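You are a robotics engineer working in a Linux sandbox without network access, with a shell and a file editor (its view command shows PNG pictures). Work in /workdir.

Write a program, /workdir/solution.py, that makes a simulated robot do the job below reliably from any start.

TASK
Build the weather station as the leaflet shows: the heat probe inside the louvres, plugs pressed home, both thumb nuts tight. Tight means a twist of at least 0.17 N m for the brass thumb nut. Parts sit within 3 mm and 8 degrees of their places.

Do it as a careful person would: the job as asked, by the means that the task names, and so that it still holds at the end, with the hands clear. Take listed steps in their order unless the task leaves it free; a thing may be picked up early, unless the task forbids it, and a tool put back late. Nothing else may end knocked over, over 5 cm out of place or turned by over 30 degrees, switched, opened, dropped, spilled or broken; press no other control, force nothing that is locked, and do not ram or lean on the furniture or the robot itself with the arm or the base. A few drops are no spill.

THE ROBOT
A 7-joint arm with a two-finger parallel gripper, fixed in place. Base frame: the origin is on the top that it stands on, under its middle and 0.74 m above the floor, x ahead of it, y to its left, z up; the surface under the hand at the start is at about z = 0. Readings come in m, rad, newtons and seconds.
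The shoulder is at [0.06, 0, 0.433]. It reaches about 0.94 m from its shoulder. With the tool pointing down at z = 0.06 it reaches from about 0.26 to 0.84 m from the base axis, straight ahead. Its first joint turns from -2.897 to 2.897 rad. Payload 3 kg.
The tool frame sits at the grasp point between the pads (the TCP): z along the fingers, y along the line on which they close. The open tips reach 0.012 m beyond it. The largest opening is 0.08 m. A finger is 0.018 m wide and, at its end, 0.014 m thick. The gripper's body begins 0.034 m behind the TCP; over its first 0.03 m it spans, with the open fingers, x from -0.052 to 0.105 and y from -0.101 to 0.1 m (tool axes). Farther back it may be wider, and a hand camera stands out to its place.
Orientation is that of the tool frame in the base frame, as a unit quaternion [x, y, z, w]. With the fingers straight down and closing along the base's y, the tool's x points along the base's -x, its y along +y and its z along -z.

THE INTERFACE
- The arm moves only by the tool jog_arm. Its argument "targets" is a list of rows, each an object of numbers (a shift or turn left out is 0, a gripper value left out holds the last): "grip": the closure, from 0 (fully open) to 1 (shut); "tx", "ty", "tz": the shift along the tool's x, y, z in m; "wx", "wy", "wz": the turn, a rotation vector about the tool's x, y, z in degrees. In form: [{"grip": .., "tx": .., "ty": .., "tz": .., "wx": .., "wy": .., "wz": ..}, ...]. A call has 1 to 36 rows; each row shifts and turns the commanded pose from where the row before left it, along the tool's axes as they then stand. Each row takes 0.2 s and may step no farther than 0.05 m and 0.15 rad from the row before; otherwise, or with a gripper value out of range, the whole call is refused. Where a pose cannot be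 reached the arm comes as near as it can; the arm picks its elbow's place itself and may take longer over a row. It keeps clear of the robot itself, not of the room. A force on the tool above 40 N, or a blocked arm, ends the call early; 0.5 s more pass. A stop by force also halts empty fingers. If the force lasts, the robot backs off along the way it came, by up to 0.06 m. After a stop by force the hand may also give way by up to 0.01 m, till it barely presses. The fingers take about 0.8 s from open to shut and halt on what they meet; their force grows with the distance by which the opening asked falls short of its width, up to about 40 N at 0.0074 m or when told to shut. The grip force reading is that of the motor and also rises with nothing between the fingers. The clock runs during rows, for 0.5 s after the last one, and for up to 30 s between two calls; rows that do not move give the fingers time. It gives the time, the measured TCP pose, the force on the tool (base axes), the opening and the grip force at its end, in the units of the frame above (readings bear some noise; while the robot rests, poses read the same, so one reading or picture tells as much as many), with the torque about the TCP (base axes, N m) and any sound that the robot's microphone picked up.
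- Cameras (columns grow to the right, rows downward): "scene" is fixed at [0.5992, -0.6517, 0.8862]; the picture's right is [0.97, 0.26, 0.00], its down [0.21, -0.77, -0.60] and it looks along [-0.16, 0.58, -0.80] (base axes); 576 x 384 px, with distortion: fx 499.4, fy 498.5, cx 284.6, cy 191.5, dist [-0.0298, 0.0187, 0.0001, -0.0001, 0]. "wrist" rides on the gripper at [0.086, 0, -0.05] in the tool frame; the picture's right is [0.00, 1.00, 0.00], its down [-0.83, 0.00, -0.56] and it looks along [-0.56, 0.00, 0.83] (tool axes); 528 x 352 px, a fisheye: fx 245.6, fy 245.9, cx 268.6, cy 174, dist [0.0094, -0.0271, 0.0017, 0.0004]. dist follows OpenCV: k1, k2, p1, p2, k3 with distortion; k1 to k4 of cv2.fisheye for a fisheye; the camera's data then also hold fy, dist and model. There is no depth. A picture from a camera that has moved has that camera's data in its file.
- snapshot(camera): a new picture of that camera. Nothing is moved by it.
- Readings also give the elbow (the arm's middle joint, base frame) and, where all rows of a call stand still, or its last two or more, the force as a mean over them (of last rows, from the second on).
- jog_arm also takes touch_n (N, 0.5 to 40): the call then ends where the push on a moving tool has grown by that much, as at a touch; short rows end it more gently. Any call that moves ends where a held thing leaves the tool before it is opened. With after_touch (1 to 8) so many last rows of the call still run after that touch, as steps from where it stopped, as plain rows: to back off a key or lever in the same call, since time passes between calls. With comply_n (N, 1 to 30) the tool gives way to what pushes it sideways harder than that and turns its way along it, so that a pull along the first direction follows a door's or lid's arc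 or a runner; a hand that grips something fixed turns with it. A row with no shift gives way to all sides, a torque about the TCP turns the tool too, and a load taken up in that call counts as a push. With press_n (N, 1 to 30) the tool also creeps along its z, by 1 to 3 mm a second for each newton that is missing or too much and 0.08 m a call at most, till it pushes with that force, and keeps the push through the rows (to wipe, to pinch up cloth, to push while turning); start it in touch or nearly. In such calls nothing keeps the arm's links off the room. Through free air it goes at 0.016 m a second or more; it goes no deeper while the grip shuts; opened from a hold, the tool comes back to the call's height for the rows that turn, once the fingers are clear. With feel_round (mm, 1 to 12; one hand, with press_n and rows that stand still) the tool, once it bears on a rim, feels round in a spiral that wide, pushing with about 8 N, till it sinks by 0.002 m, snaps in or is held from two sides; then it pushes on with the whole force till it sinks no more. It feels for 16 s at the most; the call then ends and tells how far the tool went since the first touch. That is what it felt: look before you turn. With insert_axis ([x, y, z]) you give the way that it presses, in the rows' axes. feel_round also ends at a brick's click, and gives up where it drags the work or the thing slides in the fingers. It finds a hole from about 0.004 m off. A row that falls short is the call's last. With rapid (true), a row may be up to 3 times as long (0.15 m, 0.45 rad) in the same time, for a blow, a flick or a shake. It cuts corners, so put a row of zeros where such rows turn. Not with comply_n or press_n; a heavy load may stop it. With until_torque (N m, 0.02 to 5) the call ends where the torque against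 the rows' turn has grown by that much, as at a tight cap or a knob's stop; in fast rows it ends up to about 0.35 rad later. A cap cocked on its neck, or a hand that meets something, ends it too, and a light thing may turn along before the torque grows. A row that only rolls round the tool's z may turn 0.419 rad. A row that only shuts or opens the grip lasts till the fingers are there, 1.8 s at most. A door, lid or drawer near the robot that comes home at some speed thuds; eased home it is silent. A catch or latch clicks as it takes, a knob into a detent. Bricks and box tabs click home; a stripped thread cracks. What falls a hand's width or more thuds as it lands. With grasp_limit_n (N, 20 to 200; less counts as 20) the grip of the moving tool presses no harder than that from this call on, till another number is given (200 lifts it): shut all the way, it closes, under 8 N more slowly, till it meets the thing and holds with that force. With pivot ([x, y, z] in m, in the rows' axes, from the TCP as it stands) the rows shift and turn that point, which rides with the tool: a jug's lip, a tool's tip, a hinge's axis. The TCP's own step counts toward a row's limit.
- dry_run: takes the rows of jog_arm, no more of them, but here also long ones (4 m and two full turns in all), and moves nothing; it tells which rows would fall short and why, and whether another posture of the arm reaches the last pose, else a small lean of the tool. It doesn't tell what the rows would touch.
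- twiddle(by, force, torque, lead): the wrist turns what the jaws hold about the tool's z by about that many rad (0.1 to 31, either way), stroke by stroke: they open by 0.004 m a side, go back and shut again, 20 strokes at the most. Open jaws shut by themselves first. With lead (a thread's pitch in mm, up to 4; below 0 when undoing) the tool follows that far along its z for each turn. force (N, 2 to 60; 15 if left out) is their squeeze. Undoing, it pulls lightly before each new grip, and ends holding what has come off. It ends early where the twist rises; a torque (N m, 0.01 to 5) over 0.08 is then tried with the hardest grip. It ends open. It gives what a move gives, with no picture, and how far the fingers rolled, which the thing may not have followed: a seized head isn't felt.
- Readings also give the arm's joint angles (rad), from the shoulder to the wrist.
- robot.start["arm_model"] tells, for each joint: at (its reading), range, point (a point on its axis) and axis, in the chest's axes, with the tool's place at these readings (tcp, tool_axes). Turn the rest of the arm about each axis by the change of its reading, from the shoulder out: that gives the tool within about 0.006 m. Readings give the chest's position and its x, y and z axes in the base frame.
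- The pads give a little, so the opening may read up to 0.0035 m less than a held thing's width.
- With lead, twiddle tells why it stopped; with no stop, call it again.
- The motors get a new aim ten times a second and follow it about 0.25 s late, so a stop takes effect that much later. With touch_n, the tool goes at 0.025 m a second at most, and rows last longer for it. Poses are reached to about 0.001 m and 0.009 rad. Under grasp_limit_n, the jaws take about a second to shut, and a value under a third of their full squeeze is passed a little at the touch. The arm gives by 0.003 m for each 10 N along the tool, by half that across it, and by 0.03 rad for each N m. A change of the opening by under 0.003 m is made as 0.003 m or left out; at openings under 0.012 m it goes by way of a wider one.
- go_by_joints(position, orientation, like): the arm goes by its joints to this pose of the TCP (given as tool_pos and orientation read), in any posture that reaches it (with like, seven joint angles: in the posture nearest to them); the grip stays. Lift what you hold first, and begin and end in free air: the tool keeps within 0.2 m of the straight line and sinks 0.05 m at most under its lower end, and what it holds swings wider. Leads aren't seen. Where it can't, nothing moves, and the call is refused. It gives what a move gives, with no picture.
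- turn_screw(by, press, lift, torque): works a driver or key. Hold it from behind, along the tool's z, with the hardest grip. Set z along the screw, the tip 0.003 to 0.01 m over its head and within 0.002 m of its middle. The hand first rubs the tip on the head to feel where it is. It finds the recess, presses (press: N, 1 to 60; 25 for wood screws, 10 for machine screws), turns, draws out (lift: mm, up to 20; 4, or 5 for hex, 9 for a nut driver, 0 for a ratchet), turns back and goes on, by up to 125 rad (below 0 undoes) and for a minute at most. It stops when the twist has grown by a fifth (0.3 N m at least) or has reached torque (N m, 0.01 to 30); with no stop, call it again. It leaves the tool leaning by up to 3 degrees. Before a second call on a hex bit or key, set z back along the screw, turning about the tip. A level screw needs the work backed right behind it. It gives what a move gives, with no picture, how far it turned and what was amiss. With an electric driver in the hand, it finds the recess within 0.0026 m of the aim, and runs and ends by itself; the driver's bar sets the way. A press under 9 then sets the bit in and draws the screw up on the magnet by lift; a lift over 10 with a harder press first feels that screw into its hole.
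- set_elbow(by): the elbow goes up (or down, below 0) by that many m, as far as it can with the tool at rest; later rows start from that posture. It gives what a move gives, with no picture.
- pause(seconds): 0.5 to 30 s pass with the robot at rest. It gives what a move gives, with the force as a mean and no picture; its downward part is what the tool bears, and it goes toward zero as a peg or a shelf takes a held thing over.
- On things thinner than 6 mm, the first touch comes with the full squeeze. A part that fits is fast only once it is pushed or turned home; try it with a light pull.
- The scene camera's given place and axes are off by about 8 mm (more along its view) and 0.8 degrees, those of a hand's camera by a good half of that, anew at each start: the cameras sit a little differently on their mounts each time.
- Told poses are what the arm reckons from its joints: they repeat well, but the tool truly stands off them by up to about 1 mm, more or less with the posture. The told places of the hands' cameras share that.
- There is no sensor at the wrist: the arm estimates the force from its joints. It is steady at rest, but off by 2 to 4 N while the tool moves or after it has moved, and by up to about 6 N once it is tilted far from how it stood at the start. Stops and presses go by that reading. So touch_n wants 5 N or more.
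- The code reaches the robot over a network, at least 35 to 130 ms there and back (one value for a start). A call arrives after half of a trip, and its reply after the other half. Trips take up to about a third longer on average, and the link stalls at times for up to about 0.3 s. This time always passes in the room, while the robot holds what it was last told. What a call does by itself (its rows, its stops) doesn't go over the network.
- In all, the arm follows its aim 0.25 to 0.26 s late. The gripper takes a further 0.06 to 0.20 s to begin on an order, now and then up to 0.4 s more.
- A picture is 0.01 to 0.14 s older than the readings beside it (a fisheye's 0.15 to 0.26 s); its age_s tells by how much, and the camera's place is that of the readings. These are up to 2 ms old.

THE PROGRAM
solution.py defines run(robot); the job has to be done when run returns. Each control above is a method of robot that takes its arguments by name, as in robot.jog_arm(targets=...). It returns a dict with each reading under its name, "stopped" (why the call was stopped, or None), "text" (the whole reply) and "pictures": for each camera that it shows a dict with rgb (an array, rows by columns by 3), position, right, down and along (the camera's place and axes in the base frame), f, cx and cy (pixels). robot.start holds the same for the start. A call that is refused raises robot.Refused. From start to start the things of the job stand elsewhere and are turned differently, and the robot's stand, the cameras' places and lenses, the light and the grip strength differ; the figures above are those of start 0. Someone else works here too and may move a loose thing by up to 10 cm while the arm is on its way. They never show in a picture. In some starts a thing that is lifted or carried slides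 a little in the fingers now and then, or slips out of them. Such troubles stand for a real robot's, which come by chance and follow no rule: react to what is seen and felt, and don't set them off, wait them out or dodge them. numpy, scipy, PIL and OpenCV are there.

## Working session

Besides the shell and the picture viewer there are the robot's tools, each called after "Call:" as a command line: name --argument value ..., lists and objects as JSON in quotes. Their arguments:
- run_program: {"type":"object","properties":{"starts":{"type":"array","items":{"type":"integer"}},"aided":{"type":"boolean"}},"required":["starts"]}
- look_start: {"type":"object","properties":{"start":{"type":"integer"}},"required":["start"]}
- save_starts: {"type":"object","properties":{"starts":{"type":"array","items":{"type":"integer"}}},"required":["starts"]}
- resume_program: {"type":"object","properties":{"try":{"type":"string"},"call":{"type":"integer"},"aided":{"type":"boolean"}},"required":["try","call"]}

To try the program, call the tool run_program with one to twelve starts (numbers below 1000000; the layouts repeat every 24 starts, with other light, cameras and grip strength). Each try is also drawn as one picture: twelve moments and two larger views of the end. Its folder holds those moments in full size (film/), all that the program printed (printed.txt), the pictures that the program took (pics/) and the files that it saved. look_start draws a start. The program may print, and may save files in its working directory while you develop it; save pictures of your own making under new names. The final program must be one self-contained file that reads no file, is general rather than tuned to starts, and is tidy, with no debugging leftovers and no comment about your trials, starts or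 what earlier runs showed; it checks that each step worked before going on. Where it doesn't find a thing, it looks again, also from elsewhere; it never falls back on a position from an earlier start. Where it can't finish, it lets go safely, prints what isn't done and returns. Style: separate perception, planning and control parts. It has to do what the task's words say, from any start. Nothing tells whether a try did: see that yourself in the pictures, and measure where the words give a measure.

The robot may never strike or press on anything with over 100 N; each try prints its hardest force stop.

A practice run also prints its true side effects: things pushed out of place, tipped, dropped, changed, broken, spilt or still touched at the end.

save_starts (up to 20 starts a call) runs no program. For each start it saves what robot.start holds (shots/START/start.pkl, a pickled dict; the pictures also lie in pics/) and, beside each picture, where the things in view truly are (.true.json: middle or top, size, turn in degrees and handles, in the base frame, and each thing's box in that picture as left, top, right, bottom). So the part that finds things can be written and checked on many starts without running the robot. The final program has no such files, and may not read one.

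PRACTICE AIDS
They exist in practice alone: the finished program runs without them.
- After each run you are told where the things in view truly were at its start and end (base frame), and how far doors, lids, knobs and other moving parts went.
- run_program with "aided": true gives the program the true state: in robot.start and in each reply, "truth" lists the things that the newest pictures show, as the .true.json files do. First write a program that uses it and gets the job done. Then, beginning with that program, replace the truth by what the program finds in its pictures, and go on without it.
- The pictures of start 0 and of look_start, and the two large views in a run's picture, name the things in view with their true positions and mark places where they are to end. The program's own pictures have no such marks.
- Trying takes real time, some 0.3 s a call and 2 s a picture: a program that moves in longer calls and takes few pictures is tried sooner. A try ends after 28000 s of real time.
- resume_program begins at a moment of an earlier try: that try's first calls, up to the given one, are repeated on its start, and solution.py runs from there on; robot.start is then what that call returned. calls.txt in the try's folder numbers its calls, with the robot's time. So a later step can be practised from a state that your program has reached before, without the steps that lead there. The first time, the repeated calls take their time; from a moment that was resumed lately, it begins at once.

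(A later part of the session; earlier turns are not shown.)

Call:
resume_program --try "015_start2" --call 742 --aided true

```text
start 2: the program ran to its end; ended at 1215 s after 119 calls; force stops 0; side effects: none; picture: runs/016_start2/film.png
truly, at the start (base frame, m): purple cell pack middle [0.6, 0.078, 0.011], turned -73.0 degrees; screen louvre middle [0.197, 0.205, 0.014], turned 0.0 degrees; screen louvre middle [0.197, 0.3, 0.014], turned 0.0 degrees; screen louvre middle [0.197, 0.395, 0.014], turned 0.0 degrees; screen louvre middle [0.309, 0.23, 0.014], turned 90.0 degrees; screen louvre middle [0.299, 0.392, 0.014], turned -99.0 degrees; screen roof middle [0.42, 0.41, 0.021], turned 0.0 degrees; cup wheel middle [0.732, 0.386, 0.022], turned 37.0 degrees; wind vane middle [0.622, 0.354, 0.022], turned 114.0 degrees; heat probe middle [0.625, 0.195, 0.039], turned 0.0 degrees; smoke sniffer middle [0.547, 0.087, 0.013], turned -6.0 degrees; logger board middle [0.63, 0.275, 0.019], turned 0.0 degrees; radio module middle [0.68, 0.239, 0.014], turned -148.0 degrees; brass thumb nut middle [0.391, 0.075, 0.007], turned 59.0 degrees; brass thumb nut middle [0.443, 0.195, 0.013], turned 30.0 degrees; cross arm middle [0.56, 0.41, 0.037], turned 0.0 degrees
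truly, at the end (base frame, m): purple cell pack middle [0.556, 0.259, 0.027], turned 179.0 degrees; screen louvre middle [0.435, 0.285, 0.095], turned 179.0 degrees; screen louvre middle [0.435, 0.284, 0.065], turned -1.0 degrees; screen louvre middle [0.434, 0.285, 0.035], turned -1.0 degrees; screen louvre middle [0.435, 0.285, 0.08], turned -1.0 degrees; screen louvre middle [0.434, 0.284, 0.05], turned 179.0 degrees; screen roof middle [0.434, 0.285, 0.117], turned -1.0 degrees; cup wheel middle [0.733, 0.387, 0.022], turned 37.0 degrees; wind vane middle [0.623, 0.354, 0.022], turned 114.0 degrees; smoke sniffer middle [0.426, 0.224, 0.017], turned -168.0 degrees; logger board middle [0.514, 0.264, 0.03], turned -1.0 degrees; radio module middle [0.514, 0.264, 0.044], turned 0.0 degrees; brass thumb nut middle [0.398, 0.285, 0.125], turned 31.0 degrees; brass thumb nut middle [0.444, 0.195, 0.013], turned 30.0 degrees; cross arm middle [0.561, 0.41, 0.037], turned 0.0 degrees; stub aerial middle [0.566, 0.188, 0.049], turned 0.0 degrees
```

```bash
cd /workdir && cat runs/016_start2/log.txt; echo; cat src/s1_geom.py
```

```text
start 27.7 M [0.18, 0.16, 0.23, 0.19] Fz 0.3  
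   [('roof', -1.0), (' nut', 42.0)]
press 27.7 M [0.1, 0.16, 0.2, 0.14] Fz 8.8  
0 25.2 M [0.39, 0.27, 0.23, 0.24] Fz 8.7  
1 22.1 M [0.24, 0.18, 0.12, 0.19] Fz 7.1  
   [('roof', -1.0), (' nut', 40.0)]
2 18.9 M [0.26, 0.21, 0.18, 0.16] Fz 4.8  
3 16.1 M [0.2, 0.2, 0.09, 0.18] Fz 3.6  
   [('roof', -1.0), (' nut', 40.0)]
4 13.1 M [0.29, 0.16, 0.18, 0.15] Fz 6.0  
5 9.9 M [0.23, 0.13, 0.07, 0.19] Fz 5.7  
   [('roof', -1.0), (' nut', 39.0)]
6 7.2 M [0.37, 0.3, 0.21, 0.22] Fz 5.3  
7 4.4 M [0.35, 0.32, 0.26, 0.25] Fz 4.4  
   [('roof', -1.0), (' nut', 38.0)]
8 1.4 M [0.35, 0.19, 0.23, 0.29] Fz 3.5  
9 -1.6 M [0.28, 0.17, 0.16, 0.21] Fz 1.2  
   [('roof', -1.0), (' nut', 36.0)]
10 -4.6 M [0.51, 0.29, 0.33, 0.33] Fz 3.3  
11 -7.9 M [0.33, 0.28, 0.22, 0.24] Fz 3.1  
   [('roof', -1.0), (' nut', 33.0)]
12 -10.8 M [0.47, 0.3, 0.3, 0.27] Fz 3.6  
13 -13.7 M [0.23, 0.2, 0.13, 0.13] Fz 4.5  
   [('roof', -1.0), (' nut', 33.0)]
open -14.1 M [0.04, 0.05, 0.06, 0.04] Fz 0.3  
back 28.2 M [0.14, 0.13, 0.1, 0.13] Fz -0.5  
shut 27.8 M [0.12, 0.16, 0.16, 0.16] Fz -0.3  
press 27.7 M [0.11, 0.1, 0.11, 0.09] Fz 16.1  
   [('roof', -1.0), (' nut', 33.0)]
0 26.5 M [0.15, 0.11, 0.11, 0.12] Fz 14.8  
   [('roof', -1.0), (' nut', 33.0)]
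1 23.7 M [0.16, 0.15, 0.17, 0.15] Fz 12.3  
   [('roof', -1.0), (' nut', 33.0)]
2 19.0 M [0.33, 0.33, 0.32, 0.31] Fz 10.6  
   [('roof', -1.0), (' nut', 33.0)]
3 12.2 M [0.41, 0.28, 0.28, 0.34] Fz 9.4  
   [('roof', -1.0), (' nut', 32.0)]
4 2.7 M [0.21, 0.22, 0.11, 0.0] Fz 9.5  
   [('roof', -1.0), (' nut', 31.0)]
open 2.4 M [0.12, 0.1, 0.1, 0.1] Fz -0.7  
   [('roof', -1.0), (' nut', 31.0)]
"""Builds the weather station of the leaflet with a seven-joint arm and its wrist camera.

The file has five parts: geometry (shapes of the kit and the hand), perception (finding
and measuring things in pictures), planning (grasps, postures and paths), control (moving,
gripping and pressing) and the job itself.  Poses are 4 x 4 matrices and lengths are in
metres; only the tables of shapes are written in millimetres.
"""
from dataclasses import dataclass, field
from functools import cached_property, lru_cache
import itertools

import cv2
import numpy as np
from scipy.optimize import least_squares
from scipy.spatial import ConvexHull, cKDTree
from scipy.spatial.transform import Rotation

MM = 1e-3
DEG = np.pi / 180
X, Y, Z = np.eye(3)


# ======================================================================================
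# Geometry
# ======================================================================================

def norm(v):
    return np.linalg.norm(v, axis=-1)


def unit(v):
    v = np.asarray(v, float)
    return v / np.maximum(norm(v), 1e-12)[..., None]


def wrap(angle, period=2 * np.pi):
    return (angle + period / 2) % period - period / 2


def shift(*xyz):
    pose = np.eye(4)
    pose[:3, 3] = np.ravel(xyz)
    return pose


def turn(rotvec):
    pose = np.eye(4)
    pose[:3, :3] = cv2.Rodrigues(np.asarray(rotvec, float))[0]
    return pose


def inverse(pose):
    result = np.eye(4)
    result[:3, :3] = pose[:3, :3].T
    result[:3, 3] = -pose[:3, 3] @ pose[:3, :3]
    return result


def apply(pose, points):
    return np.asarray(points) @ pose[:3, :3].T + pose[:3, 3]


def placed(pose, position):
    """The pose with its turn kept and its origin at position."""
    result = pose.copy()
    result[:3, 3] = position
    return result


def rotvec_of(pose):
    return Rotation.from_matrix(pose[:3, :3]).as_rotvec()


def angle_between(a, b):
    return np.arccos(np.clip((np.sum(a[:3, :3] * b[:3, :3]) - 1) / 2, -1, 1))


def heading_of(pose):
    return np.arctan2(pose[1, 0], pose[0, 0])


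def tilt_of(pose):
    return np.arccos(np.clip(pose[2, 2], -1, 1))


def turn_onto(a, b):
    """The least turn that takes the direction a to the direction b."""
    axis = np.cross(a, b)
    if norm(axis) < 1e-9:
        return np.eye(4) if a @ b > 0 else turn(unit(np.cross(a, Y if abs(a[1]) < 0.9 else X)) * np.pi)
    return turn(unit(axis) * np.arctan2(norm(axis), a @ b))


def nudged(pose, step, centre):
    """The pose shifted by step[:3] and turned by step[3:] about centre, in its own axes."""
    return pose @ shift(centre + step[:3]) @ turn(step[3:]) @ shift(-centre)


def step_between(a, b, centre):
    """The step for which nudged(a, step, centre) is b."""
    relative = inverse(a) @ b
    return np.r_[apply(relative, centre) - centre, rotvec_of(relative)]


def blend(a, b, share):
    """The pose that lies this share of the straight way from a to b."""
    position = a[:3, 3] + share * (b[:3, 3] - a[:3, 3])
    return placed(a @ turn(share * rotvec_of(inverse(a) @ b)), position)


def circle(diameter, z, at=(0, 0), corners=24):
    angles = (np.arange(corners) + 0.5) * 2 * np.pi / corners
    radius = diameter / 2 / np.sinc(1 / corners)
    return np.c_[at[0] + radius * np.cos(angles), at[1] + radius * np.sin(angles), np.full(corners, z)]


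def oblong(length, width, z, at=(0, 0), radius=0):
    points = []
    for quarter, (sx, sy) in enumerate(((1, 1), (-1, 1), (-1, -1), (1, -1))):
        for angle in (quarter + np.linspace(0, 1, 5 if radius else 1)) * np.pi / 2:
            points.append([at[0] + sx * (length / 2 - radius) + radius * np.cos(angle),
                           at[1] + sy * (width / 2 - radius) + radius * np.sin(angle), z])
    return np.array(points)


class Solid:
    """A convex body whose skin runs through a stack of rings, given in millimetres."""

    def __init__(self, paint, rings, pose=None):
        self.paint = paint
        self.rings = np.array(rings, float)
        if pose is not None:
            self.rings = apply(pose, self.rings)
        self.rings *= MM
        low, high = self.rings[:-1], self.rings[1:]
        self.sides = unit(np.cross(np.roll(high, -1, 1) - low, high - np.roll(low, -1, 1)))
        self.axis = unit(np.cross(low[0], np.roll(low[0], -1, 0)).sum(0))
        self.normals = np.vstack([self.sides.reshape(-1, 3), -self.axis, self.axis])
        anchors = np.vstack([low.reshape(-1, 3), self.rings[0, 0], self.rings[-1, 0]])
        self.offsets = np.sum(self.normals * anchors, 1)
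        self.corners = self.rings.reshape(-1, 3)
        self.centre = (self.corners.min(0) + self.corners.max(0)) / 2
        self.radius = norm(self.corners - self.centre).max()

    def edges(self):
        """For each edge its two ends and the normals of the two faces that meet in it."""
        cap = np.broadcast_to(self.axis, self.rings[:1].shape)
        faces = np.concatenate([-cap, self.sides, cap])
        around = np.stack([self.rings, np.roll(self.rings, -1, 1), faces[:-1], faces[1:]], 2)
        along = np.stack([self.rings[:-1], self.rings[1:], np.roll(self.sides, 1, 1), self.sides], 2)
        return np.vstack([around.reshape(-1, 4, 3), along.reshape(-1, 4, 3)])

    def skin(self, spacing):
        """Evenly scattered points of the surface and their normals."""
        low, high = self.rings[:-1], self.rings[1:]
        low_next, high_next = np.roll(low, -1, 1), np.roll(high, -1, 1)
        fans = [np.stack([low, low_next, high_next], 2), np.stack([low, high_next, high], 2)]
        for ring in (self.rings[0, ::-1], self.rings[-1]):
            fans.append(np.stack([0 * ring + ring.mean(0), ring, np.roll(ring, -1, 0)], 1))
        a, b, c = np.vstack([fan.reshape(-1, 3, 3) for fan in fans]).transpose(1, 0, 2)
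        normals = np.cross(b - a, c - a)
        area = np.cumsum(norm(normals)) / 2
        count = np.arange(int(area[-1] / spacing ** 2) + 1) + 0.5
        face = np.searchsorted(area, count / len(count) * area[-1])
        u, v = np.sqrt(count * 0.754877666 % 1)[:, None], (count * 0.569840291 % 1)[:, None]
        return a[face] * (1 - u) + u * (b[face] * (1 - v) + c[face] * v), unit(normals[face])

    def distance(self, points):
        """About how far the points are outside the body; below zero inside it."""
        return (points @ self.normals.T - self.offsets).max(-1)

    def cuts(self, eye, rays, lengths):
        """Which rays from the eye run into the body within their lengths."""
        rate = rays @ self.normals.T
        rate[np.abs(rate) < 1e-9] = 1e-9
        reach = (self.offsets - self.normals @ eye) / rate
        enter = np.where(rate < 0, reach, 0).max(1)
        leave = np.where(rate > 0, reach, np.inf).min(1)
        return enter < np.minimum(leave, lengths)


def box(paint, length, width, low, high, at=(0, 0), radius=0, pose=None):
    return Solid(paint, [oblong(length, width, z, at, radius) for z in (low, high)], pose)


def tapered(paint, *levels, radius=0):
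    """A body with oblong sections, given as (z, length, width)."""
    return Solid(paint, [oblong(length, width, z, radius=radius) for z, length, width in levels])


def turned(paint, *levels, at=(0, 0), corners=24, pose=None):
    """A round body, given as (z, diameter)."""
    return Solid(paint, [circle(diameter, z, at, corners) for z, diameter in levels], pose)


class Shape:
    """A rigid thing made of convex solids.  Rims outline the mouths of its holes."""

    def __init__(self, solids, rims=(), spacing=1.5 * MM):
        self.solids, self.spacing = solids, spacing
        self.rims = [rim * MM for rim in rims]
        self.corners = np.vstack([solid.corners for solid in solids])
        self.centre = (self.corners.min(0) + self.corners.max(0)) / 2
        self.radius = norm(self.corners - self.centre).max()

    @cached_property
    def edges(self):
        """All edges as (start, end, normal, normal), and the paint that each one bounds."""
        edges = [solid.edges() for solid in self.solids]
        paints = [solid.paint for solid in self.solids] + ["hole"] * len(self.rims)
        for rim in self.rims:
            facing = 0 * rim + unit(np.cross(rim, np.roll(rim, -1, 0)).sum(0))
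            edges.append(np.stack([rim, np.roll(rim, -1, 0), facing, facing], 1))
        return np.vstack(edges), np.repeat(paints, [len(group) for group in edges])

    @cached_property
    def marks(self):
        """Points along the edges, with what is needed to tell whether a camera sees them."""
        edges, paints = self.edges
        span = edges[:, 1] - edges[:, 0]
        counts = np.maximum(1, np.round(norm(span) / self.spacing)).astype(int)
        edge = np.repeat(np.arange(len(edges)), counts)
        share = np.concatenate([(np.arange(count) + 0.5) / count for count in counts])
        sharp = (np.sum(edges[:, 2] * edges[:, 3], 1) < np.cos(50 * DEG)) | (paints == "hole")
        return dict(point=edges[edge, 0] + share[:, None] * span[edge], span=(span / counts[:, None])[edge],
                    normals=edges[edge, 2:], sharp=sharp[edge], paint=paints[edge], edge=edge, share=share)

    @cached_property
    def skin(self):
        """Points of the outer surface with their normals and paints."""
        patches = [solid.skin(1.6 * self.spacing) for solid in self.solids]
        points, normals = (np.vstack(column) for column in zip(*patches))
        paints = np.repeat([solid.paint for solid in self.solids], [len(p) for p, _ in patches])
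        keep = self.distance(points + 0.1 * MM * normals) > 0
        for rim in self.rims:
            keep &= ~np.all((points > rim.min(0) - 0.3 * MM) & (points < rim.max(0) + 0.3 * MM), 1)
        return dict(point=points[keep], normal=normals[keep], paint=paints[keep])

    @cached_property
    def cloud(self):
        """Points that stand for the shape when clearances are worked out."""
        points = np.vstack([self.corners, self.marks["point"][self.marks["sharp"]], self.skin["point"]])
        _, first = np.unique(np.round(points / (1.6 * self.spacing)), axis=0, return_index=True)
        return points[first]

    def distance(self, points):
        return np.min([solid.distance(points) for solid in self.solids], 0)

    def hides(self, eye, points, slack=0.7 * MM):
        """Which points the shape hides from the eye; all in the shape's own frame."""
        lengths = norm(points - eye)
        rays = (points - eye) / lengths[:, None]
        hidden = np.zeros(len(points), bool)

        def passing(body):
            offset = body.centre - eye
            along = rays @ offset
            return (offset @ offset - along ** 2 < body.radius ** 2) & (along - body.radius < lengths)

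        if passing(self).any():
            for solid in self.solids:
                near = np.flatnonzero(passing(solid) & ~hidden)
                if len(near):
                    hidden[near] = solid.cuts(eye, rays[near], lengths[near] - slack)
        return hidden

    def marks_seen(self, eye):
        """Points on outlines and on creases that face the eye, their stretches of edge and the ways outward."""
        marks = self.marks
        facing = np.einsum("nij,nj->ni", marks["normals"], unit(eye - marks["point"]))
        outline = (facing[:, 0] > 0) != (facing[:, 1] > 0)
        chosen = np.flatnonzero(outline | (marks["sharp"] & (facing.min(1) > 0.1)))
        outward = unit(marks["normals"][chosen].sum(1))
        shown = ~self.hides(eye, marks["point"][chosen] + 0.05 * MM * outward)
        chosen = chosen[shown]
        return marks["point"][chosen], marks["span"][chosen], outward[shown] * outline[chosen, None]

    def patches_seen(self, eye, count, least=0.2):
        """Up to so many points of the skin in view, their paints and how squarely they face the eye."""
        skin = self.skin
        facing = np.sum(skin["normal"] * unit(eye - skin["point"]), 1)
        chosen = np.flatnonzero(facing > least)
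        chosen = chosen[::len(chosen) // count + 1]
        chosen = chosen[~self.hides(eye, skin["point"][chosen] + 0.3 * MM * skin["normal"][chosen])]
        return skin["point"][chosen], skin["paint"][chosen], facing[chosen]
```

```bash
cd /workdir && cat src/s2_models.py
```

```text
ALONG_X = turn(Y * np.pi / 2)
MAT_TOP = 6 * MM
MAT_SIZE = np.array([680, 320]) * MM
WALL_Y = 315 * MM
ROD_X, ROD_TIP = 36, 123


@dataclass(frozen=True)
class Pinch:
    """A way to hold a part: the middle of the pads, the width and the headings of the closing line."""
    point: tuple
    width: float
    headings: tuple = tuple(range(0, 180, 15))
    cost: float = 0.0


@dataclass(eq=False)
class Kind:
    """A sort of thing.  It looks the same after a turn by 1 / symmetry about its upright axis."""
    name: str
    shape: Shape
    symmetry: int = 1
    pinches: tuple = ()

    @property
    def is_round(self):
        return self.symmetry >= 12

    @cached_property
    def twins(self):
        return [turn(Z * 2 * np.pi * k / self.symmetry) for k in range(self.symmetry)]

    @cached_property
    def rests(self):
        """Ways to lie, as turns from upright: stable ones on level ground, leaning ones and all the others."""
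        planes = ConvexHull(self.shape.corners).equations
        hulls = [ConvexHull(solid.corners) for solid in self.shape.solids]
        middle = np.average([hull.points.mean(0) for hull in hulls], 0, [hull.volume for hull in hulls])
        heights = -(planes[:, :3] @ middle + planes[:, 3])
        feet = middle + heights[:, None] * planes[:, :3]
        stable = np.flatnonzero((feet @ planes[:, :3].T + planes[:, 3]).max(1) < 0.02 * MM)
        slanted = [apply(turn(Z * heading * DEG) @ turn(Y * tilt * DEG), -Z)
                   for tilt in range(27, 180, 27) for heading in range(0, 360, 30)]
        groups = {"upright": [-Z], "stable": planes[stable[np.argsort(heights[stable])], :3],
                  "leaning": slanted[:12], "propped": slanted[12:]}
        downs, rests = [0 * Z], {group: [] for group in groups}
        for group, candidates in groups.items():
            for down in candidates:
                if max((apply(twin, downs) @ down).max() for twin in self.twins) < np.cos(22 * DEG):
                    downs.append(down)
                    rests[group].append(turn_onto(down, -Z))
        return rests


@dataclass(eq=False)
class Thing:
    kind: Kind
    pose: np.ndarray

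    @property
    def shape(self):
        return self.kind.shape

    @property
    def centre(self):
        return apply(self.pose, self.shape.centre)

    def at(self, pose):
        return Thing(self.kind, pose)

    def twin_near(self, pose):
        """Of the poses in which the thing looks as it does, the one turned most like this one."""
        if self.kind.is_round:
            return placed(turn_onto(pose[:3, 2], self.pose[:3, 2]) @ pose, self.pose[:3, 3])
        return min((self.pose @ twin for twin in self.kind.twins), key=lambda twin: angle_between(twin, pose))

    def off(self, pose):
        """The farthest that a point of the thing lies from where it would be in this pose."""
        return norm(apply(self.twin_near(pose), self.shape.corners) - apply(pose, self.shape.corners)).max()


def plug_pin(paint, diameter, length):
    return turned(paint, (0, diameter - 2.4), (3.8, diameter), (length, diameter), corners=12)


def square_peg():
    return tapered("black", (0, 5.8, 5.8), (2.1, 8, 8), (13, 8, 8))


def base_shape():
    solids = [box("slate", 209.7, 109.6, 0, 8, (42, 0), 8), box("black", 15.7, 15.7, 8, 18.7),
              box("white", 14.4, 14.4, 8, 18, (0, -43)), box("white", 14.4, 36.4, 8, 18, (80, -20)),
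              box("brass", 14, 14, 8, 20, (76, 40)), box("black", 17.6, 17.6, 8, 21.9, (122, 36))]
    for side in (-1, 1):
        solids += [box("black", 2.5, 51, 8, 14.7, (122 + side * 16.2, -24)),
                   box("black", 35, 2.5, 8, 14.7, (122, -24 + side * 24.2)),
                   box("slate", 15.7, 27.7, 8, 19.6, (side * ROD_X, 0)),
                   turned("steel", (19.6, 5.6), (ROD_TIP - 3.3, 5.6), (ROD_TIP, 2.8), at=(side * ROD_X, 0), corners=12)]
    rims = [circle(3.4, 18.7, corners=12), circle(3.4, 18, (0, -43), 12), circle(4.2, 20, (76, 40), 12),
            oblong(7.7, 7.7, 21.9, (122, 36)), oblong(3.6, 23.7, 18, (80, -20))]
    return Shape(solids, rims, 2.5 * MM)


def screen_shape(solids, rims):
    """A louvre plate with its feet and rod holes, and with these further solids and rims."""
    plate = [box("white", 100, 56, 4, 12, radius=6), box("white", 90, 46, 12, 15, radius=5)]
    feet = [box("white", 14, 28, 0, 4, (x, 0)) for x in (-ROD_X, ROD_X)]
    holes = [circle(6.2, z, (x, 0), 12)[::way] for x in (-ROD_X, ROD_X) for z, way in ((15, 1), (0, -1))]
    return Shape(plate + feet + solids, holes + rims, 2 * MM)


def cell_shape():
    levels = [(2.2 * (1 - np.cos(angle)), 2.2 * (1 - np.sin(angle))) for angle in np.linspace(0.15, np.pi / 2, 4)]
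    levels += [(22 - z, inset) for z, inset in levels[::-1]]
    return Shape([Solid("purple", [oblong(28 - 2 * inset, 44 - 2 * inset, z, radius=2.2 - inset)
                                   for z, inset in levels])])


def logger_shape():
    chips = [box("black", 11.8, 9.4, 16.6, 18, (0, y)) for y in (-17.4, 17.4)]
    return Shape([tapered("brass", (0, 1.7, 21.7), (1.8, 4, 24), (8, 4, 24)), box("black", 26, 50, 8, 15),
                  box("green", 28, 52, 15, 16.6, radius=2), box("black", 8.8, 21.7, 16.6, 23.3)] + chips,
                 [oblong(2.9, 16, 23.3)])


def vane_shape():
    shaft = shift(0, 0, 12.5) @ ALONG_X
    return Shape([turned("yellow", (0, 16), (29.4, 16), (32, 12)),
                  turned("yellow", (-18, 3.1), (16, 3.1), corners=8, pose=shaft),
                  turned("steel", (16, 9.2), (23, 9.2), (31.6, 0.5), corners=12, pose=shaft),
                  Solid("yellow", [oblong(23, 1.5, -40), oblong(5, 1.5, -18)], shaft)],
                 [circle(4.6, 0, corners=12)[::-1]])


def cup_wheel_shape():
    solids = [turned("black", (0, 16), (29.4, 16), (32, 12))]
    dome = [(9 * np.sin(angle), 18 * np.cos(angle)) for angle in np.arange(0, 90, 20) * DEG]
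    for heading in (0, 120, 240):
        arm = turn(Z * heading * DEG) @ shift(0, 0, 12)
        solids += [turned("black", (7, 3.1), (21, 3.1), corners=8, pose=arm @ ALONG_X),
                   turned("black", *dome, corners=16, pose=arm @ shift(29, -2.9, 0) @ turn(-X * np.pi / 2))]
    return Shape(solids, [circle(4.6, 0, corners=12)[::-1]])


@lru_cache(maxsize=None)
def hand_shape(gap_mm):
    """The fingers at this opening, the gripper's body, its camera and the wrist, in the tool frame."""
    def section(side, z, width, inner, outer):
        return oblong(width, outer - inner, z, (0, side * (gap_mm + inner + outer) / 2))

    pieces = ([(-7, 18, 0, 15.3), (9, 17.6, 0, 14.3), (12, 11.5, 0, 14)],
              [(-31, 23, 14, 26.5), (-7, 18, 7.5, 15.3)],
              [(-36, 23, 7, 26.5), (-24, 21, 7, 22)])
    fingers = [Solid("hand", [section(side, *level) for level in piece]) for piece in pieces for side in (-1, 1)]
    return Shape(fingers + [
        tapered("hand", (-105, 62, 202), (-75, 59, 204), (-42, 45, 202), (-34.5, 38, 192), radius=12),
        box("hand", 26, 36, -76, -39, (-39, 0)),
        box("hand", 26, 26, -28, 0, pose=shift(86, 0, -50) @ turn(-Y * 34 * DEG)),
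        box("hand", 64, 10, -5, 5, pose=shift(58, 0, -79) @ turn(-Y * 22 * DEG)),
        turned("hand", (-290, 100), (-100, 100), corners=12),
        box("hand", 70, 196, -148, -104, radius=25)], spacing=3 * MM)


OPEN_PADS = Kind("pads", Shape([box(paint, 17.5, outer - inner, -5, 11.1, (0, side * (80 + inner + outer) / 2))
                                for side in (-1, 1) for paint, inner, outer in (("black", 0, 8.9), ("white", 8.9, 14.1))]))
BASE = Kind("base", base_shape())
SNIFFER = Kind("smoke sniffer", Shape([plug_pin("steel", 4, 10), turned("orange", (10, 19), (19, 19)),
                                       turned("steel", (19, 17), (23, 17), (26.3, 14))]),
               24, (Pinch((0, 0, 17), 19), Pinch((0, 0, 21.5), 19, cost=0.4)))
PROBE = Kind("heat probe", Shape([plug_pin("steel", 4, 10), turned("red", (10, 14), (43.5, 14), (45.5, 12.6)),
                                  turned("beige", (45.5, 10.6), (60.7, 10), (62.7, 7.6))]),
             24, (Pinch((0, 0, 35), 14), Pinch((0, 0, 44), 14, cost=0.4)))
LOGGER = Kind("logger board", logger_shape(), 2,
              (Pinch((0, 0, 15), 28, (0,)), Pinch((0, 0, 19.5), 28, (0,), 0.3), Pinch((0, 0, 15), 52, (90,)),
               Pinch((0, 0, 19.5), 52, (90,), 0.3)))
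CELL = Kind("cell pack", cell_shape(), 2,
            (Pinch((0, 0, 20), 28, (0,)),) + tuple(Pinch((x, 0, 20.5), 44, (90,), abs(x) / 20) for x in (0, -7, 7)))
RADIO = Kind("radio module", Shape([tapered("brass", (0, 1.3, 14.3), (1.5, 3, 16), (6.5, 3, 16)),
                                    box("blue", 18, 26, 6.5, 8.2, radius=1.5), box("steel", 17.2, 18, 8.2, 15.6)]),
             2, (Pinch((0, 0, 13), 18, (0,)), Pinch((0, 0, 15.5), 18, (0,), 0.2), Pinch((0, 0, 19), 18, (90,), 0.3),
                 Pinch((0, 0, 20.5), 18, (90,), 0.5)))
LOUVRE = Kind("screen louvre", screen_shape([], [oblong(42, 22, 15), oblong(42, 22, 4)[::-1]]), 2,
              tuple(Pinch((x, 0, 14), 56, (90,), abs(x) / 50) for x in (0, -18, 18, -34, 34)))
ROOF = Kind("screen roof", screen_shape([box("black", 19.6, 19.6, 15, 28.6)], [oblong(7.7, 7.7, 28.6)]), 2,
            (Pinch((0, 0, 27), 20, (0, 90), 0.2),) + LOUVRE.pinches)
NUT = Kind("thumb nut", Shape([turned("brass", (0, 14), (4, 14)), turned("brass", (4, 24.7), (13.6, 24.7))],
                              [circle(5.4, 13.6, corners=12), circle(5.4, 0, corners=12)[::-1]]),
           24, (Pinch((0, 0, 13), 25), Pinch((0, 0, 16), 25, cost=0.3)))
SOLAR = Kind("solar panel", Shape([square_peg(), box("black", 14, 14, 13, 39.9),
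                                   box("navy", 52, 40, -4, 4, pose=shift(0, -1.7, 39.9) @ turn(X * 25.2 * DEG))]),
             1, (Pinch((0, 0, 41), 52, (0,)),))
AERIAL = Kind("stub aerial", Shape([plug_pin("brass", 5, 11), turned("black", (11, 12.6), (32, 12.6), (37.4, 8)),
                                    turned("black", (37.4, 7.6), (80.2, 5.5), (83, 2.5))]),
              24, (Pinch((0, 0, 27), 13), Pinch((0, 0, 52), 7.7, cost=0.3)))
CROSS_ARM = Kind("cross arm", Shape([square_peg(), box("black", 14, 14, 13, 37.5), box("grey", 107.6, 14, 37.5, 46.5)] + [
    turned("steel", (46.5, 3.6), (56.4, 3.6), (58.7, 2), at=(x, 0), corners=12) for x in (-46, 46)]),
    2, (Pinch((0, 0, 39), 14, (90,)),))
VANE = Kind("wind vane", vane_shape(), 1, (Pinch((0, 0, 22), 16), Pinch((0, 0, 27), 16, cost=0.2)))
CUP_WHEEL = Kind("cup wheel", cup_wheel_shape(), 3, (Pinch((0, 0, 26), 16), Pinch((0, 0, 31.5), 16, cost=0.5)))

# The mat, and in its frame the base and the holders that are fixed to it and the room that is kept free around it.
BASE_ON_MAT = shift(-42 * MM, -25 * MM, 7.5 * MM)
MAT = Kind("mat", Shape([box("mat", *MAT_SIZE / MM, 0, MAT_TOP / MM, radius=10)], spacing=6 * MM))
ROUND_HOLDERS, SQUARE_HOLDERS = ((90, -122), (150, -115), (205, -115)), ((280, -5), (85, 100))
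HOLDERS = Kind("holders", Shape(
    [box("black", 17.7, 17.7, 6, 16, at) for at in ROUND_HOLDERS]
    + [box("black", 21.6, 21.6, 6, 18.6, at) for at in SQUARE_HOLDERS]
    + [box("black", 5.5, 44, 6, 14, (155 + side * 6.5, -35)) for side in (-1, 1)]
    + [box("black", 6, 24, 6, 12, (215 + side * 4.5, -35)) for side in (-1, 1)]))
HOLDERS_FOR = {kind: [shift(x * MM, y * MM, 7 * MM) for x, y in places] for kind, places
               in ((PROBE, ROUND_HOLDERS), (AERIAL, ROUND_HOLDERS), (SOLAR, SQUARE_HOLDERS), (CROSS_ARM, SQUARE_HOLDERS))}
LEAFLET = Kind("leaflet", Shape([Solid("white", [oblong(424, 140, 0, (0, 243)), oblong(424, 8, 272, (0, 309))])],
                                spacing=5 * MM))
BIN = Kind("bin", Shape([box("slate", 232, 300, 0, 68, (483, -20))], spacing=4 * MM))
SHIRT = Kind("shirt", Shape([box("orange", 200, 250, 0, 25, (-466, -42))], spacing=5 * MM))
STAND = Kind("stand", Shape([box("black", 360, 382, 66, 103, (-30, 50)), turned("white", (0, 170), (380, 150), at=(40, 0))],
                            spacing=5 * MM))


@dataclass(frozen=True, eq=False)
class Seat:
    """Where a part belongs on its host (mm, degrees), how far it is led on its way there, and if it is a push fit."""
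    kind: Kind
    host: Kind
    at: tuple
    entry: float
    plug: bool = True
    heading: float = 0

    def pose_on(self, host_pose):
        return host_pose @ shift(np.array(self.at) * MM) @ turn(Z * self.heading * DEG)


# The leaflet's steps, in its order.
SEATS = ([Seat(SNIFFER, BASE, (0, -43, 8), 10), Seat(PROBE, BASE, (0, 0, 9), 10), Seat(LOGGER, BASE, (80, -20, 10), 8),
          Seat(CELL, BASE, (122, -24, 8), 7), Seat(RADIO, LOGGER, (0, 0, 17.1), 6.5)]
         + [Seat(LOUVRE, BASE, (0, 0, z), ROD_TIP - z, False) for z in range(20, 95, 15)]
         + [Seat(ROOF, BASE, (0, 0, 95), ROD_TIP - 95, False)]
         + [Seat(NUT, BASE, (x, 0, 110), ROD_TIP - 110, False) for x in (-ROD_X, ROD_X)]
         + [Seat(SOLAR, BASE, (122, 36, 9), 13), Seat(AERIAL, BASE, (76, 40, 9), 11), Seat(CROSS_ARM, ROOF, (0, 0, 16), 13),
            Seat(VANE, CROSS_ARM, (46, 0, 47), 12, heading=180), Seat(CUP_WHEEL, CROSS_ARM, (-46, 0, 47), 12)])
```

```bash
cd /workdir && sed -n 1,330p src/s3_vision.py
```

```text
# ======================================================================================
# Perception
# ======================================================================================

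# Each paint's colour in even, white light, and how widely its brightness varies (as a logarithm).
PAINTS = {
    "mat": (110, 120, 124, 0.13), "table": (183, 172, 153, 0.13), "slate": (95, 98, 104, 0.2),
    "white": (222, 214, 203, 0.2), "grey": (68, 68, 70, 0.35), "black": (52, 53, 54, 0.4), "steel": (125, 121, 116, 0.55),
    "brass": (135, 107, 48, 0.45), "yellow": (158, 125, 45, 0.3), "orange": (122, 78, 50, 0.3),
    "red": (95, 35, 33, 0.3), "beige": (125, 105, 68, 0.3), "green": (50, 112, 70, 0.3),
    "blue": (52, 74, 115, 0.3), "navy": (58, 65, 98, 0.4), "purple": (97, 64, 126, 0.35),
}
DARK_LEVEL = 12.0
EDGE_BIAS = 0.25
SURE, BELIEVABLE = 0.66, 0.5


def tones_of(rgb):
    """Colours as the logarithms of their brightness and of two ratios between the channels."""
    logs = np.log(np.asarray(rgb, np.float32) + DARK_LEVEL)
    return logs @ np.float32([[1 / 3, 0.707, 0.408], [1 / 3, -0.707, 0.408], [1 / 3, 0, -0.816]])


def paint_match(tones, paint):
    """From 0 to 1, how well these tones suit the paint.  Glints and blur wash strong colours out."""
    *rgb, spread = PAINTS[paint]
    tone = tones_of(rgb)
    strength, (a, b) = norm(tone[1:]), unit(tone[1:])
    grain = 0.04 * spread + 1 / np.exp(tone[0])
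    sigmas = np.array([spread, np.hypot(grain, min(spread, 0.3) * strength), np.hypot(grain, 0.07 * strength)])
    scaled = (tones - tone) @ np.float32(np.array([[1, 0, 0], [0, a, -b], [0, b, a]]) / sigmas)
    return np.exp(-scaled[..., 0] ** 2 / 2) / (1 + (scaled[..., 1] ** 2 + scaled[..., 2] ** 2) / 7) ** 3


def blurred(image, sigma):
    return cv2.GaussianBlur(np.asarray(image, np.float32), (0, 0), sigma)


def sample(image, pixels, method=cv2.INTER_LINEAR):
    """The image's values at a list or a table of pixels; zero outside it."""
    pixels = np.asarray(pixels, np.float32)
    if not pixels.size:
        return np.zeros(pixels.shape[:-1] + image.shape[2:], image.dtype)
    values = cv2.remap(image, pixels.reshape(len(pixels), -1, 2), None, method)
    return values.reshape(pixels.shape[:-1] + image.shape[2:])


def doubled(directions):
    """Unit vectors at twice the angle, so that opposite directions become the same."""
    x, y = directions[..., 0], directions[..., 1]
    return np.stack([x * x - y * y, 2 * x * y], -1) / (x * x + y * y + 1e-20)[..., None]


class Camera:
    """The wrist camera's lens and where it sits on the tool."""

    def __init__(self, data, tool):
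        self.size = np.array(data["rgb"].shape[1::-1])
        self.focus, self.middle = np.float32([data["f"], data["fy"]]), np.float32([data["cx"], data["cy"]])
        self.fisheye = data["model"] == "fisheye"
        self.bends = np.float32(data["dist"])[[3, 2, 1, 0] if self.fisheye else [4, 1, 0]]
        self.told_mount = self.mount = inverse(tool) @ self.told_pose(data)
        self.gains = np.ones(3, np.float32)

    @staticmethod
    def told_pose(data):
        pose = shift(data["position"])
        left, _, right = np.linalg.svd(np.array([data["right"], data["down"], data["along"]]).T)
        pose[:3, :3] = left @ right
        return pose

    def bent(self, angles):
        slopes = angles if self.fisheye else np.tan(np.minimum(angles, 1.2))
        return slopes * (1 + slopes ** 2 * np.polyval(self.bends, np.minimum(slopes ** 2, 2)))

    def pixels(self, points):
        across = np.sqrt(points[..., 0] ** 2 + points[..., 1] ** 2) + 1e-12
        scale = self.bent(np.arctan2(across, points[..., 2])) / across
        return points[..., :2] * scale[..., None] * self.focus + self.middle

    @cached_property
    def rays(self):
        flat = (np.stack(np.meshgrid(*map(np.arange, self.size)), -1) - self.middle) / self.focus
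        table = np.linspace(0, 1.4, 500)
        angles = np.interp(norm(flat), self.bent(table), table)[..., None]
        return np.float32(np.concatenate([unit(flat) * np.sin(angles), np.cos(angles)], -1))

    @cached_property
    def field(self):
        """1 where the lens draws a fair picture, 0 elsewhere."""
        return np.float32(cv2.erode(np.uint8(self.rays[..., 2] > np.cos(1.04)), np.ones((7, 7)), borderValue=0))


class Picture:
    """One picture and the maps of colours and edges that are drawn from it."""

    def __init__(self, camera, data, gap, mat=None, held=None):
        self.camera, self.data, self.rgb, self.gap, self.mat = camera, data, data["rgb"], gap, mat
        self.tool = camera.told_pose(data) @ inverse(camera.told_mount)
        self.load = [held.at(self.tool @ held.pose)] if held else []
        self.paint_maps = {}

    def renewed(self, mat):
        """The picture as it is read with the camera's latest data and with the mat in this place."""
        return Picture(self.camera, self.data, self.gap, mat)

    def in_hand(self):
        """The picture in the tool's frame, where the fingers and what they hold stand still."""
        picture = self.renewed(self.mat.at(inverse(self.tool) @ self.mat.pose))
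        picture.tool, picture.usable = np.eye(4), self.camera.field
        return picture

    @property
    def pose(self):
        return self.tool @ self.camera.mount

    def pixels(self, points):
        return self.camera.pixels(apply(inverse(self.pose).astype(points.dtype), points))

    def covered(self, shape, pose):
        """A mask of the pixels that a shape in this pose fills."""
        view, rays = inverse(pose) @ self.pose, self.camera.rays[1::3, 1::3]
        hidden = shape.hides(view[:3, 3], apply(view, 2 * rays.reshape(-1, 3)))
        return cv2.resize(np.uint8(hidden).reshape(rays.shape[:2]), tuple(self.camera.size)) > 0

    @cached_property
    def usable(self):
        """1 where the picture shows the room, 0 on the robot and outside the lens's circle."""
        hand = Shape(hand_shape(round(self.gap / MM)).solids[:7])
        robot = self.covered(STAND.shape, np.eye(4)) | self.covered(hand, self.tool)
        return self.camera.field * cv2.erode(np.uint8(~robot), np.ones((7, 7)))

    @cached_property
    def sharp(self):
        return blurred(self.rgb, 0.6)

    @cached_property
    def grain(self):
        """The usual step between neighbouring pixels where there is no edge."""
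        return max(np.median(norm(self.sharp[:, 1:] - self.sharp[:, :-1])[self.usable[:, 1:] > 0]), 1.0)

    @cached_property
    def edge_map(self):
        """The doubled direction of the edge at each pixel, as long as the edge is distinct."""
        smooth = blurred(self.rgb, 0.9)
        right, down = (cv2.Sobel(smooth, -1, *order, scale=1 / 8) for order in ((1, 0), (0, 1)))
        rr, rd, dd = (np.einsum("ijk,ijk->ij", a, b) for a, b in ((right, right), (right, down), (down, down)))
        scale = np.maximum(rr + dd, 0.5 * cv2.dilate(rr + dd, np.ones((3, 3)))) + 6 + self.grain ** 2
        return np.stack([dd - rr, -2 * rd], -1) * (self.usable / scale)[..., None]

    @cached_property
    def soft_edge_map(self):
        return blurred(self.edge_map, 1.6)

    def grounds(self):
        """Masks of where the mat and the table would show if nothing lay on them."""
        pose = np.float32(inverse(self.mat.pose) @ self.pose)
        rays = self.camera.rays @ pose[:3, :3].T
        spots = pose[:2, 3] + rays[..., :2] * ((pose[2, 3] - MAT_TOP / 2) / np.maximum(-rays[..., 2:], 1e-3))
        outside = np.maximum(np.abs(spots[..., 0]) - MAT_SIZE[0] / 2, np.abs(spots[..., 1]) - MAT_SIZE[1] / 2)
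        in_front = (spots[..., 1] < 0) & (np.abs(spots[..., 0]) < MAT_SIZE[0] / 2) & (outside < 0.2)
        return {"mat": outside < 6 * MM, "table": outside > -6 * MM, "open table": (outside > 0) & in_front}

    @cached_property
    def tones(self):
        """The tones with the colour cast and the broad shadows taken out."""
        tones = tones_of(blurred(self.rgb, 1.0) * self.camera.gains)
        grounds = self.grounds()
        on_mat, on_table = (grounds[name][::4, ::4] for name in ("mat", "open table"))
        excess = tones[::4, ::4] - np.where(on_mat[..., None], *tones_of([PAINTS["mat"][:3], PAINTS["table"][:3]]))
        plain = np.exp(-(norm(excess[..., 1:]) / 0.03) ** 2) * self.usable[::4, ::4] * (0.2 + (on_mat | on_table))
        light = np.sum(plain * excess[..., 0]) / (plain.sum() + 1e-6)
        for sigma, tolerance in ((12, 0.6), (6, 0.3), (4, 0.2)):
            weight = plain * np.exp(-((excess[..., 0] - light) / tolerance) ** 2)
            light = light + blurred(weight * (excess[..., 0] - light), sigma) / (blurred(weight, sigma) + 0.02)
        darkest, brightest = tones_of([PAINTS["black"][:3], PAINTS["white"][:3]])[:, 0] + [-0.2, 0.1]
        tones[..., 0] = np.clip(tones[..., 0] - cv2.resize(np.float32(light), tuple(self.camera.size)), darkest, brightest)
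        return tones

    @cached_property
    def ground_match(self):
        grounds = self.grounds()
        return np.maximum(*(paint_match(self.tones, name) * grounds[name] for name in ("mat", "table")))

    def paint_map(self, paint):
        """From 1 where a pixel surely shows this paint to -1 where it surely does not."""
        if paint not in self.paint_maps:
            match = paint_match(self.tones, paint)
            self.paint_maps[paint] = (2.1 * match / (match + 2 * self.ground_match + 0.05) - 1) * self.usable
        return self.paint_maps[paint]


def balance_colours(picture):
    """Sets the camera's gains so that mat and table show in their known colours."""
    grounds, smooth = picture.grounds(), blurred(picture.rgb, 1.5)
    fair = (picture.usable > 0) & (smooth.max(-1) < 245)
    ratios = np.vstack([np.log(PAINTS[paint][:3] / (smooth[grounds[name] & fair] + 1))
                        for paint, name in (("mat", "mat"), ("table", "open table"))])
    casts = ratios - ratios.mean(1, keepdims=True)
    cast = np.median(casts, 0)
    for _ in range(5):
        cast = np.average(casts, 0, np.exp(-(norm(casts - cast) / 0.025) ** 2))
    picture.camera.gains = np.float32(np.exp(cast + np.median(ratios.mean(1))))


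def find_mat(pictures):
    """The mat, as the oblong on the table that is bluer than what lies around it, or None."""
    cell, count = 8 * MM, 280
    ticks = (np.arange(count) - count / 2) * cell
    table = np.stack(np.meshgrid(ticks, ticks, [MAT_TOP]), -1)[:, :, 0]
    blueness = np.zeros((count, count), np.float32)
    for picture in pictures:
        logs = np.log(blurred(picture.rgb, 1.5) + 2)
        blue = logs[..., 2] - logs[..., 0]
        blue -= np.percentile(blue[picture.usable > 0], 40)
        blueness += sample(np.float32(np.clip((blue - 0.12) / 0.1, -1, 1) * picture.usable), picture.pixels(table))
    blueness = np.clip(blueness, -1, 1)
    best, mat = 0.2, None
    for heading in np.arange(0, 180, 1.5):
        spun = cv2.warpAffine(blueness, cv2.getRotationMatrix2D((count / 2, count / 2), heading, 1), (count, count))
        _, score, _, (column, row) = cv2.minMaxLoc(cv2.blur(spun, tuple(np.int32(MAT_SIZE / cell) | 1)))
        if score > best:
            facing = turn(Z * np.pi * (ticks[row] < 0))
            best, mat = score, Thing(MAT, turn(Z * heading * DEG) @ shift(ticks[column], ticks[row], 0) @ facing)
    return mat


class Sight:
    """The edges and the skin of a thing that one picture should show, with other things in the way."""

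    def __init__(self, thing, picture, others=()):
        self.thing, self.picture = thing, picture
        others = list(others) + picture.load
        eye, centre = picture.pose[:3, 3], thing.centre
        self.eye = apply(inverse(thing.pose), eye)
        offsets = np.reshape([other.centre - eye for other in others], (-1, 3))
        aside = norm(np.cross(offsets, unit(centre - eye)))
        self.others = [other for other, gap in zip(others, aside) if gap < other.shape.radius + thing.shape.radius]

    def unhidden(self, columns):
        room = apply(self.thing.pose, columns[0])
        shown = np.flatnonzero(sample(self.picture.usable, self.picture.pixels(room)) > 0.9)
        for other in self.others:
            back = inverse(other.pose)
            shown = shown[~other.shape.hides(apply(back, self.picture.pose[:3, 3]), apply(back, room[shown]))]
        return [column[shown] for column in columns]

    @cached_property
    def marks(self):
        return self.unhidden(self.thing.shape.marks_seen(self.eye))

    @cached_property
    def patches(self):
        return self.unhidden(self.thing.shape.patches_seen(self.eye, 150))

    def pixels(self, poses, points):
        seen = np.float32(inverse(self.picture.pose) @ poses)
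        return self.picture.camera.pixels(np.float32(points) @ seen[:, :3, :3].transpose(0, 2, 1) + seen[:, None, :3, 3])

    @cached_property
    def length(self):
        """The length of the edges in view, in pixels."""
        points, spans, _ = self.marks
        poses = self.thing.pose[None]
        return float(norm(self.pixels(poses, points + spans) - self.pixels(poses, points)).sum())

    def edge_likeness(self, poses, soft=False):
        points, spans, outward = (column[::len(column) // 200 + 1] for column in self.marks)
        pixels = self.pixels(poses, points)
        stretches = self.pixels(poses, points + spans) - pixels
        found = sample(self.picture.soft_edge_map if soft else self.picture.edge_map, pixels)
        lengths = norm(stretches) * np.maximum(norm(outward), 0.4)
        return np.einsum("nmi,nmi,nm->n", found, doubled(stretches), lengths) / (lengths.sum(1) + 1)

    def paint_likeness(self, poses):
        points, paints, weights = self.patches
        pixels = self.pixels(poses, points)
        return sum((sample(self.picture.paint_map(paint), pixels[:, paints == paint]) @ weights[paints == paint]
                    for paint in np.unique(paints)), np.zeros(len(poses))) / (weights.sum() + 0.5)

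    def edge_misses(self, reach):
        """For each mark: how far off the nearest edge is (px), a weight, and how the mark moves across itself.

        It moves with the six ways to nudge the pose, with a swelling outline and with bright areas that spread.
        """
        picture, pose = self.picture, self.thing.pose
        points, spans, outward = self.marks
        pixels, ahead, *probes = picture.pixels(apply(pose, [points, points + spans] + [
            points + 1e-5 * axis for axis in (X, Y, Z)]))
        along = unit(ahead - pixels)
        across = along[:, ::-1] * [-1, 1]
        offsets = np.arange(-reach - 1, reach + 1.1, 0.5)
        line = pixels[:, None] + offsets[:, None] * across[:, None]
        profile = sum(sample(picture.sharp, line + side * along[:, None], cv2.INTER_CUBIC) for side in (-1.2, 0, 1.2))
        changes = (profile[:, 2:] - profile[:, :-2]) / 3
        steps = norm(changes)
        before, step, after = steps[:, :-2], steps[:, 1:-1], steps[:, 2:]
        appeal = ((step >= before) & (step > after) & (step > 1.5 + picture.grain)) * step / (step + 10)
        appeal = appeal * np.exp(-0.5 * (offsets[2:-2] / (0.6 * reach)) ** 2)
        best = np.arange(len(points)), appeal.argmax(1)
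        before, step, after = before[best], step[best], after[best]
        misses = offsets[2:-2][best[1]] + np.clip(0.25 * (after - before) / (2 * step - before - after + 1e-6), -1, 1)
        weights = (appeal[best] > 0) * step ** 2 / (step ** 2 + 64) * np.minimum(norm(ahead - pixels) / 3, 1)
        slopes = np.stack([np.sum((probe - pixels) * across, 1) / 1e-5 for probe in probes], 1)
        return misses, weights, np.c_[slopes, np.cross(points - self.thing.shape.centre, slopes),
                                      np.sign(np.sum(slopes * outward, 1)), np.sign(changes[:, 1:-1][best].sum(1))]

    def equations(self, reach):
        """The normal equations for the nudge that lays the marks on the picture's edges."""
        misses, weights, slopes = self.edge_misses(reach)
        weighted = slopes * (4 * weights / (1 + (misses / (0.25 * reach)) ** 2))[:, None]
        system = weighted.T @ np.c_[slopes, misses]
        system -= system[:, 6:8] @ np.linalg.solve(system[6:, 6:8] + np.eye(2) / EDGE_BIAS ** 2, system[6:])
        return system[:6, :6], system[:6, 8]


def sights_of(thing, pictures, others=()):
    sights = [Sight(thing, picture, others) for picture in pictures]
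    return [sight for sight in sights if sight.length > 15]


def likeness(thing, pictures, others=()):
    """How well the pictures bear out the thing's edges and its paints: each up to 1, less if little of it shows."""
    sights, poses = sights_of(thing, pictures, others), thing.pose[None]
    total = sum((sight.length * np.r_[sight.edge_likeness(poses), sight.paint_likeness(poses)] for sight in sights),
                np.zeros(2))
    return total / np.hypot(sum(sight.length for sight in sights), 150)
```

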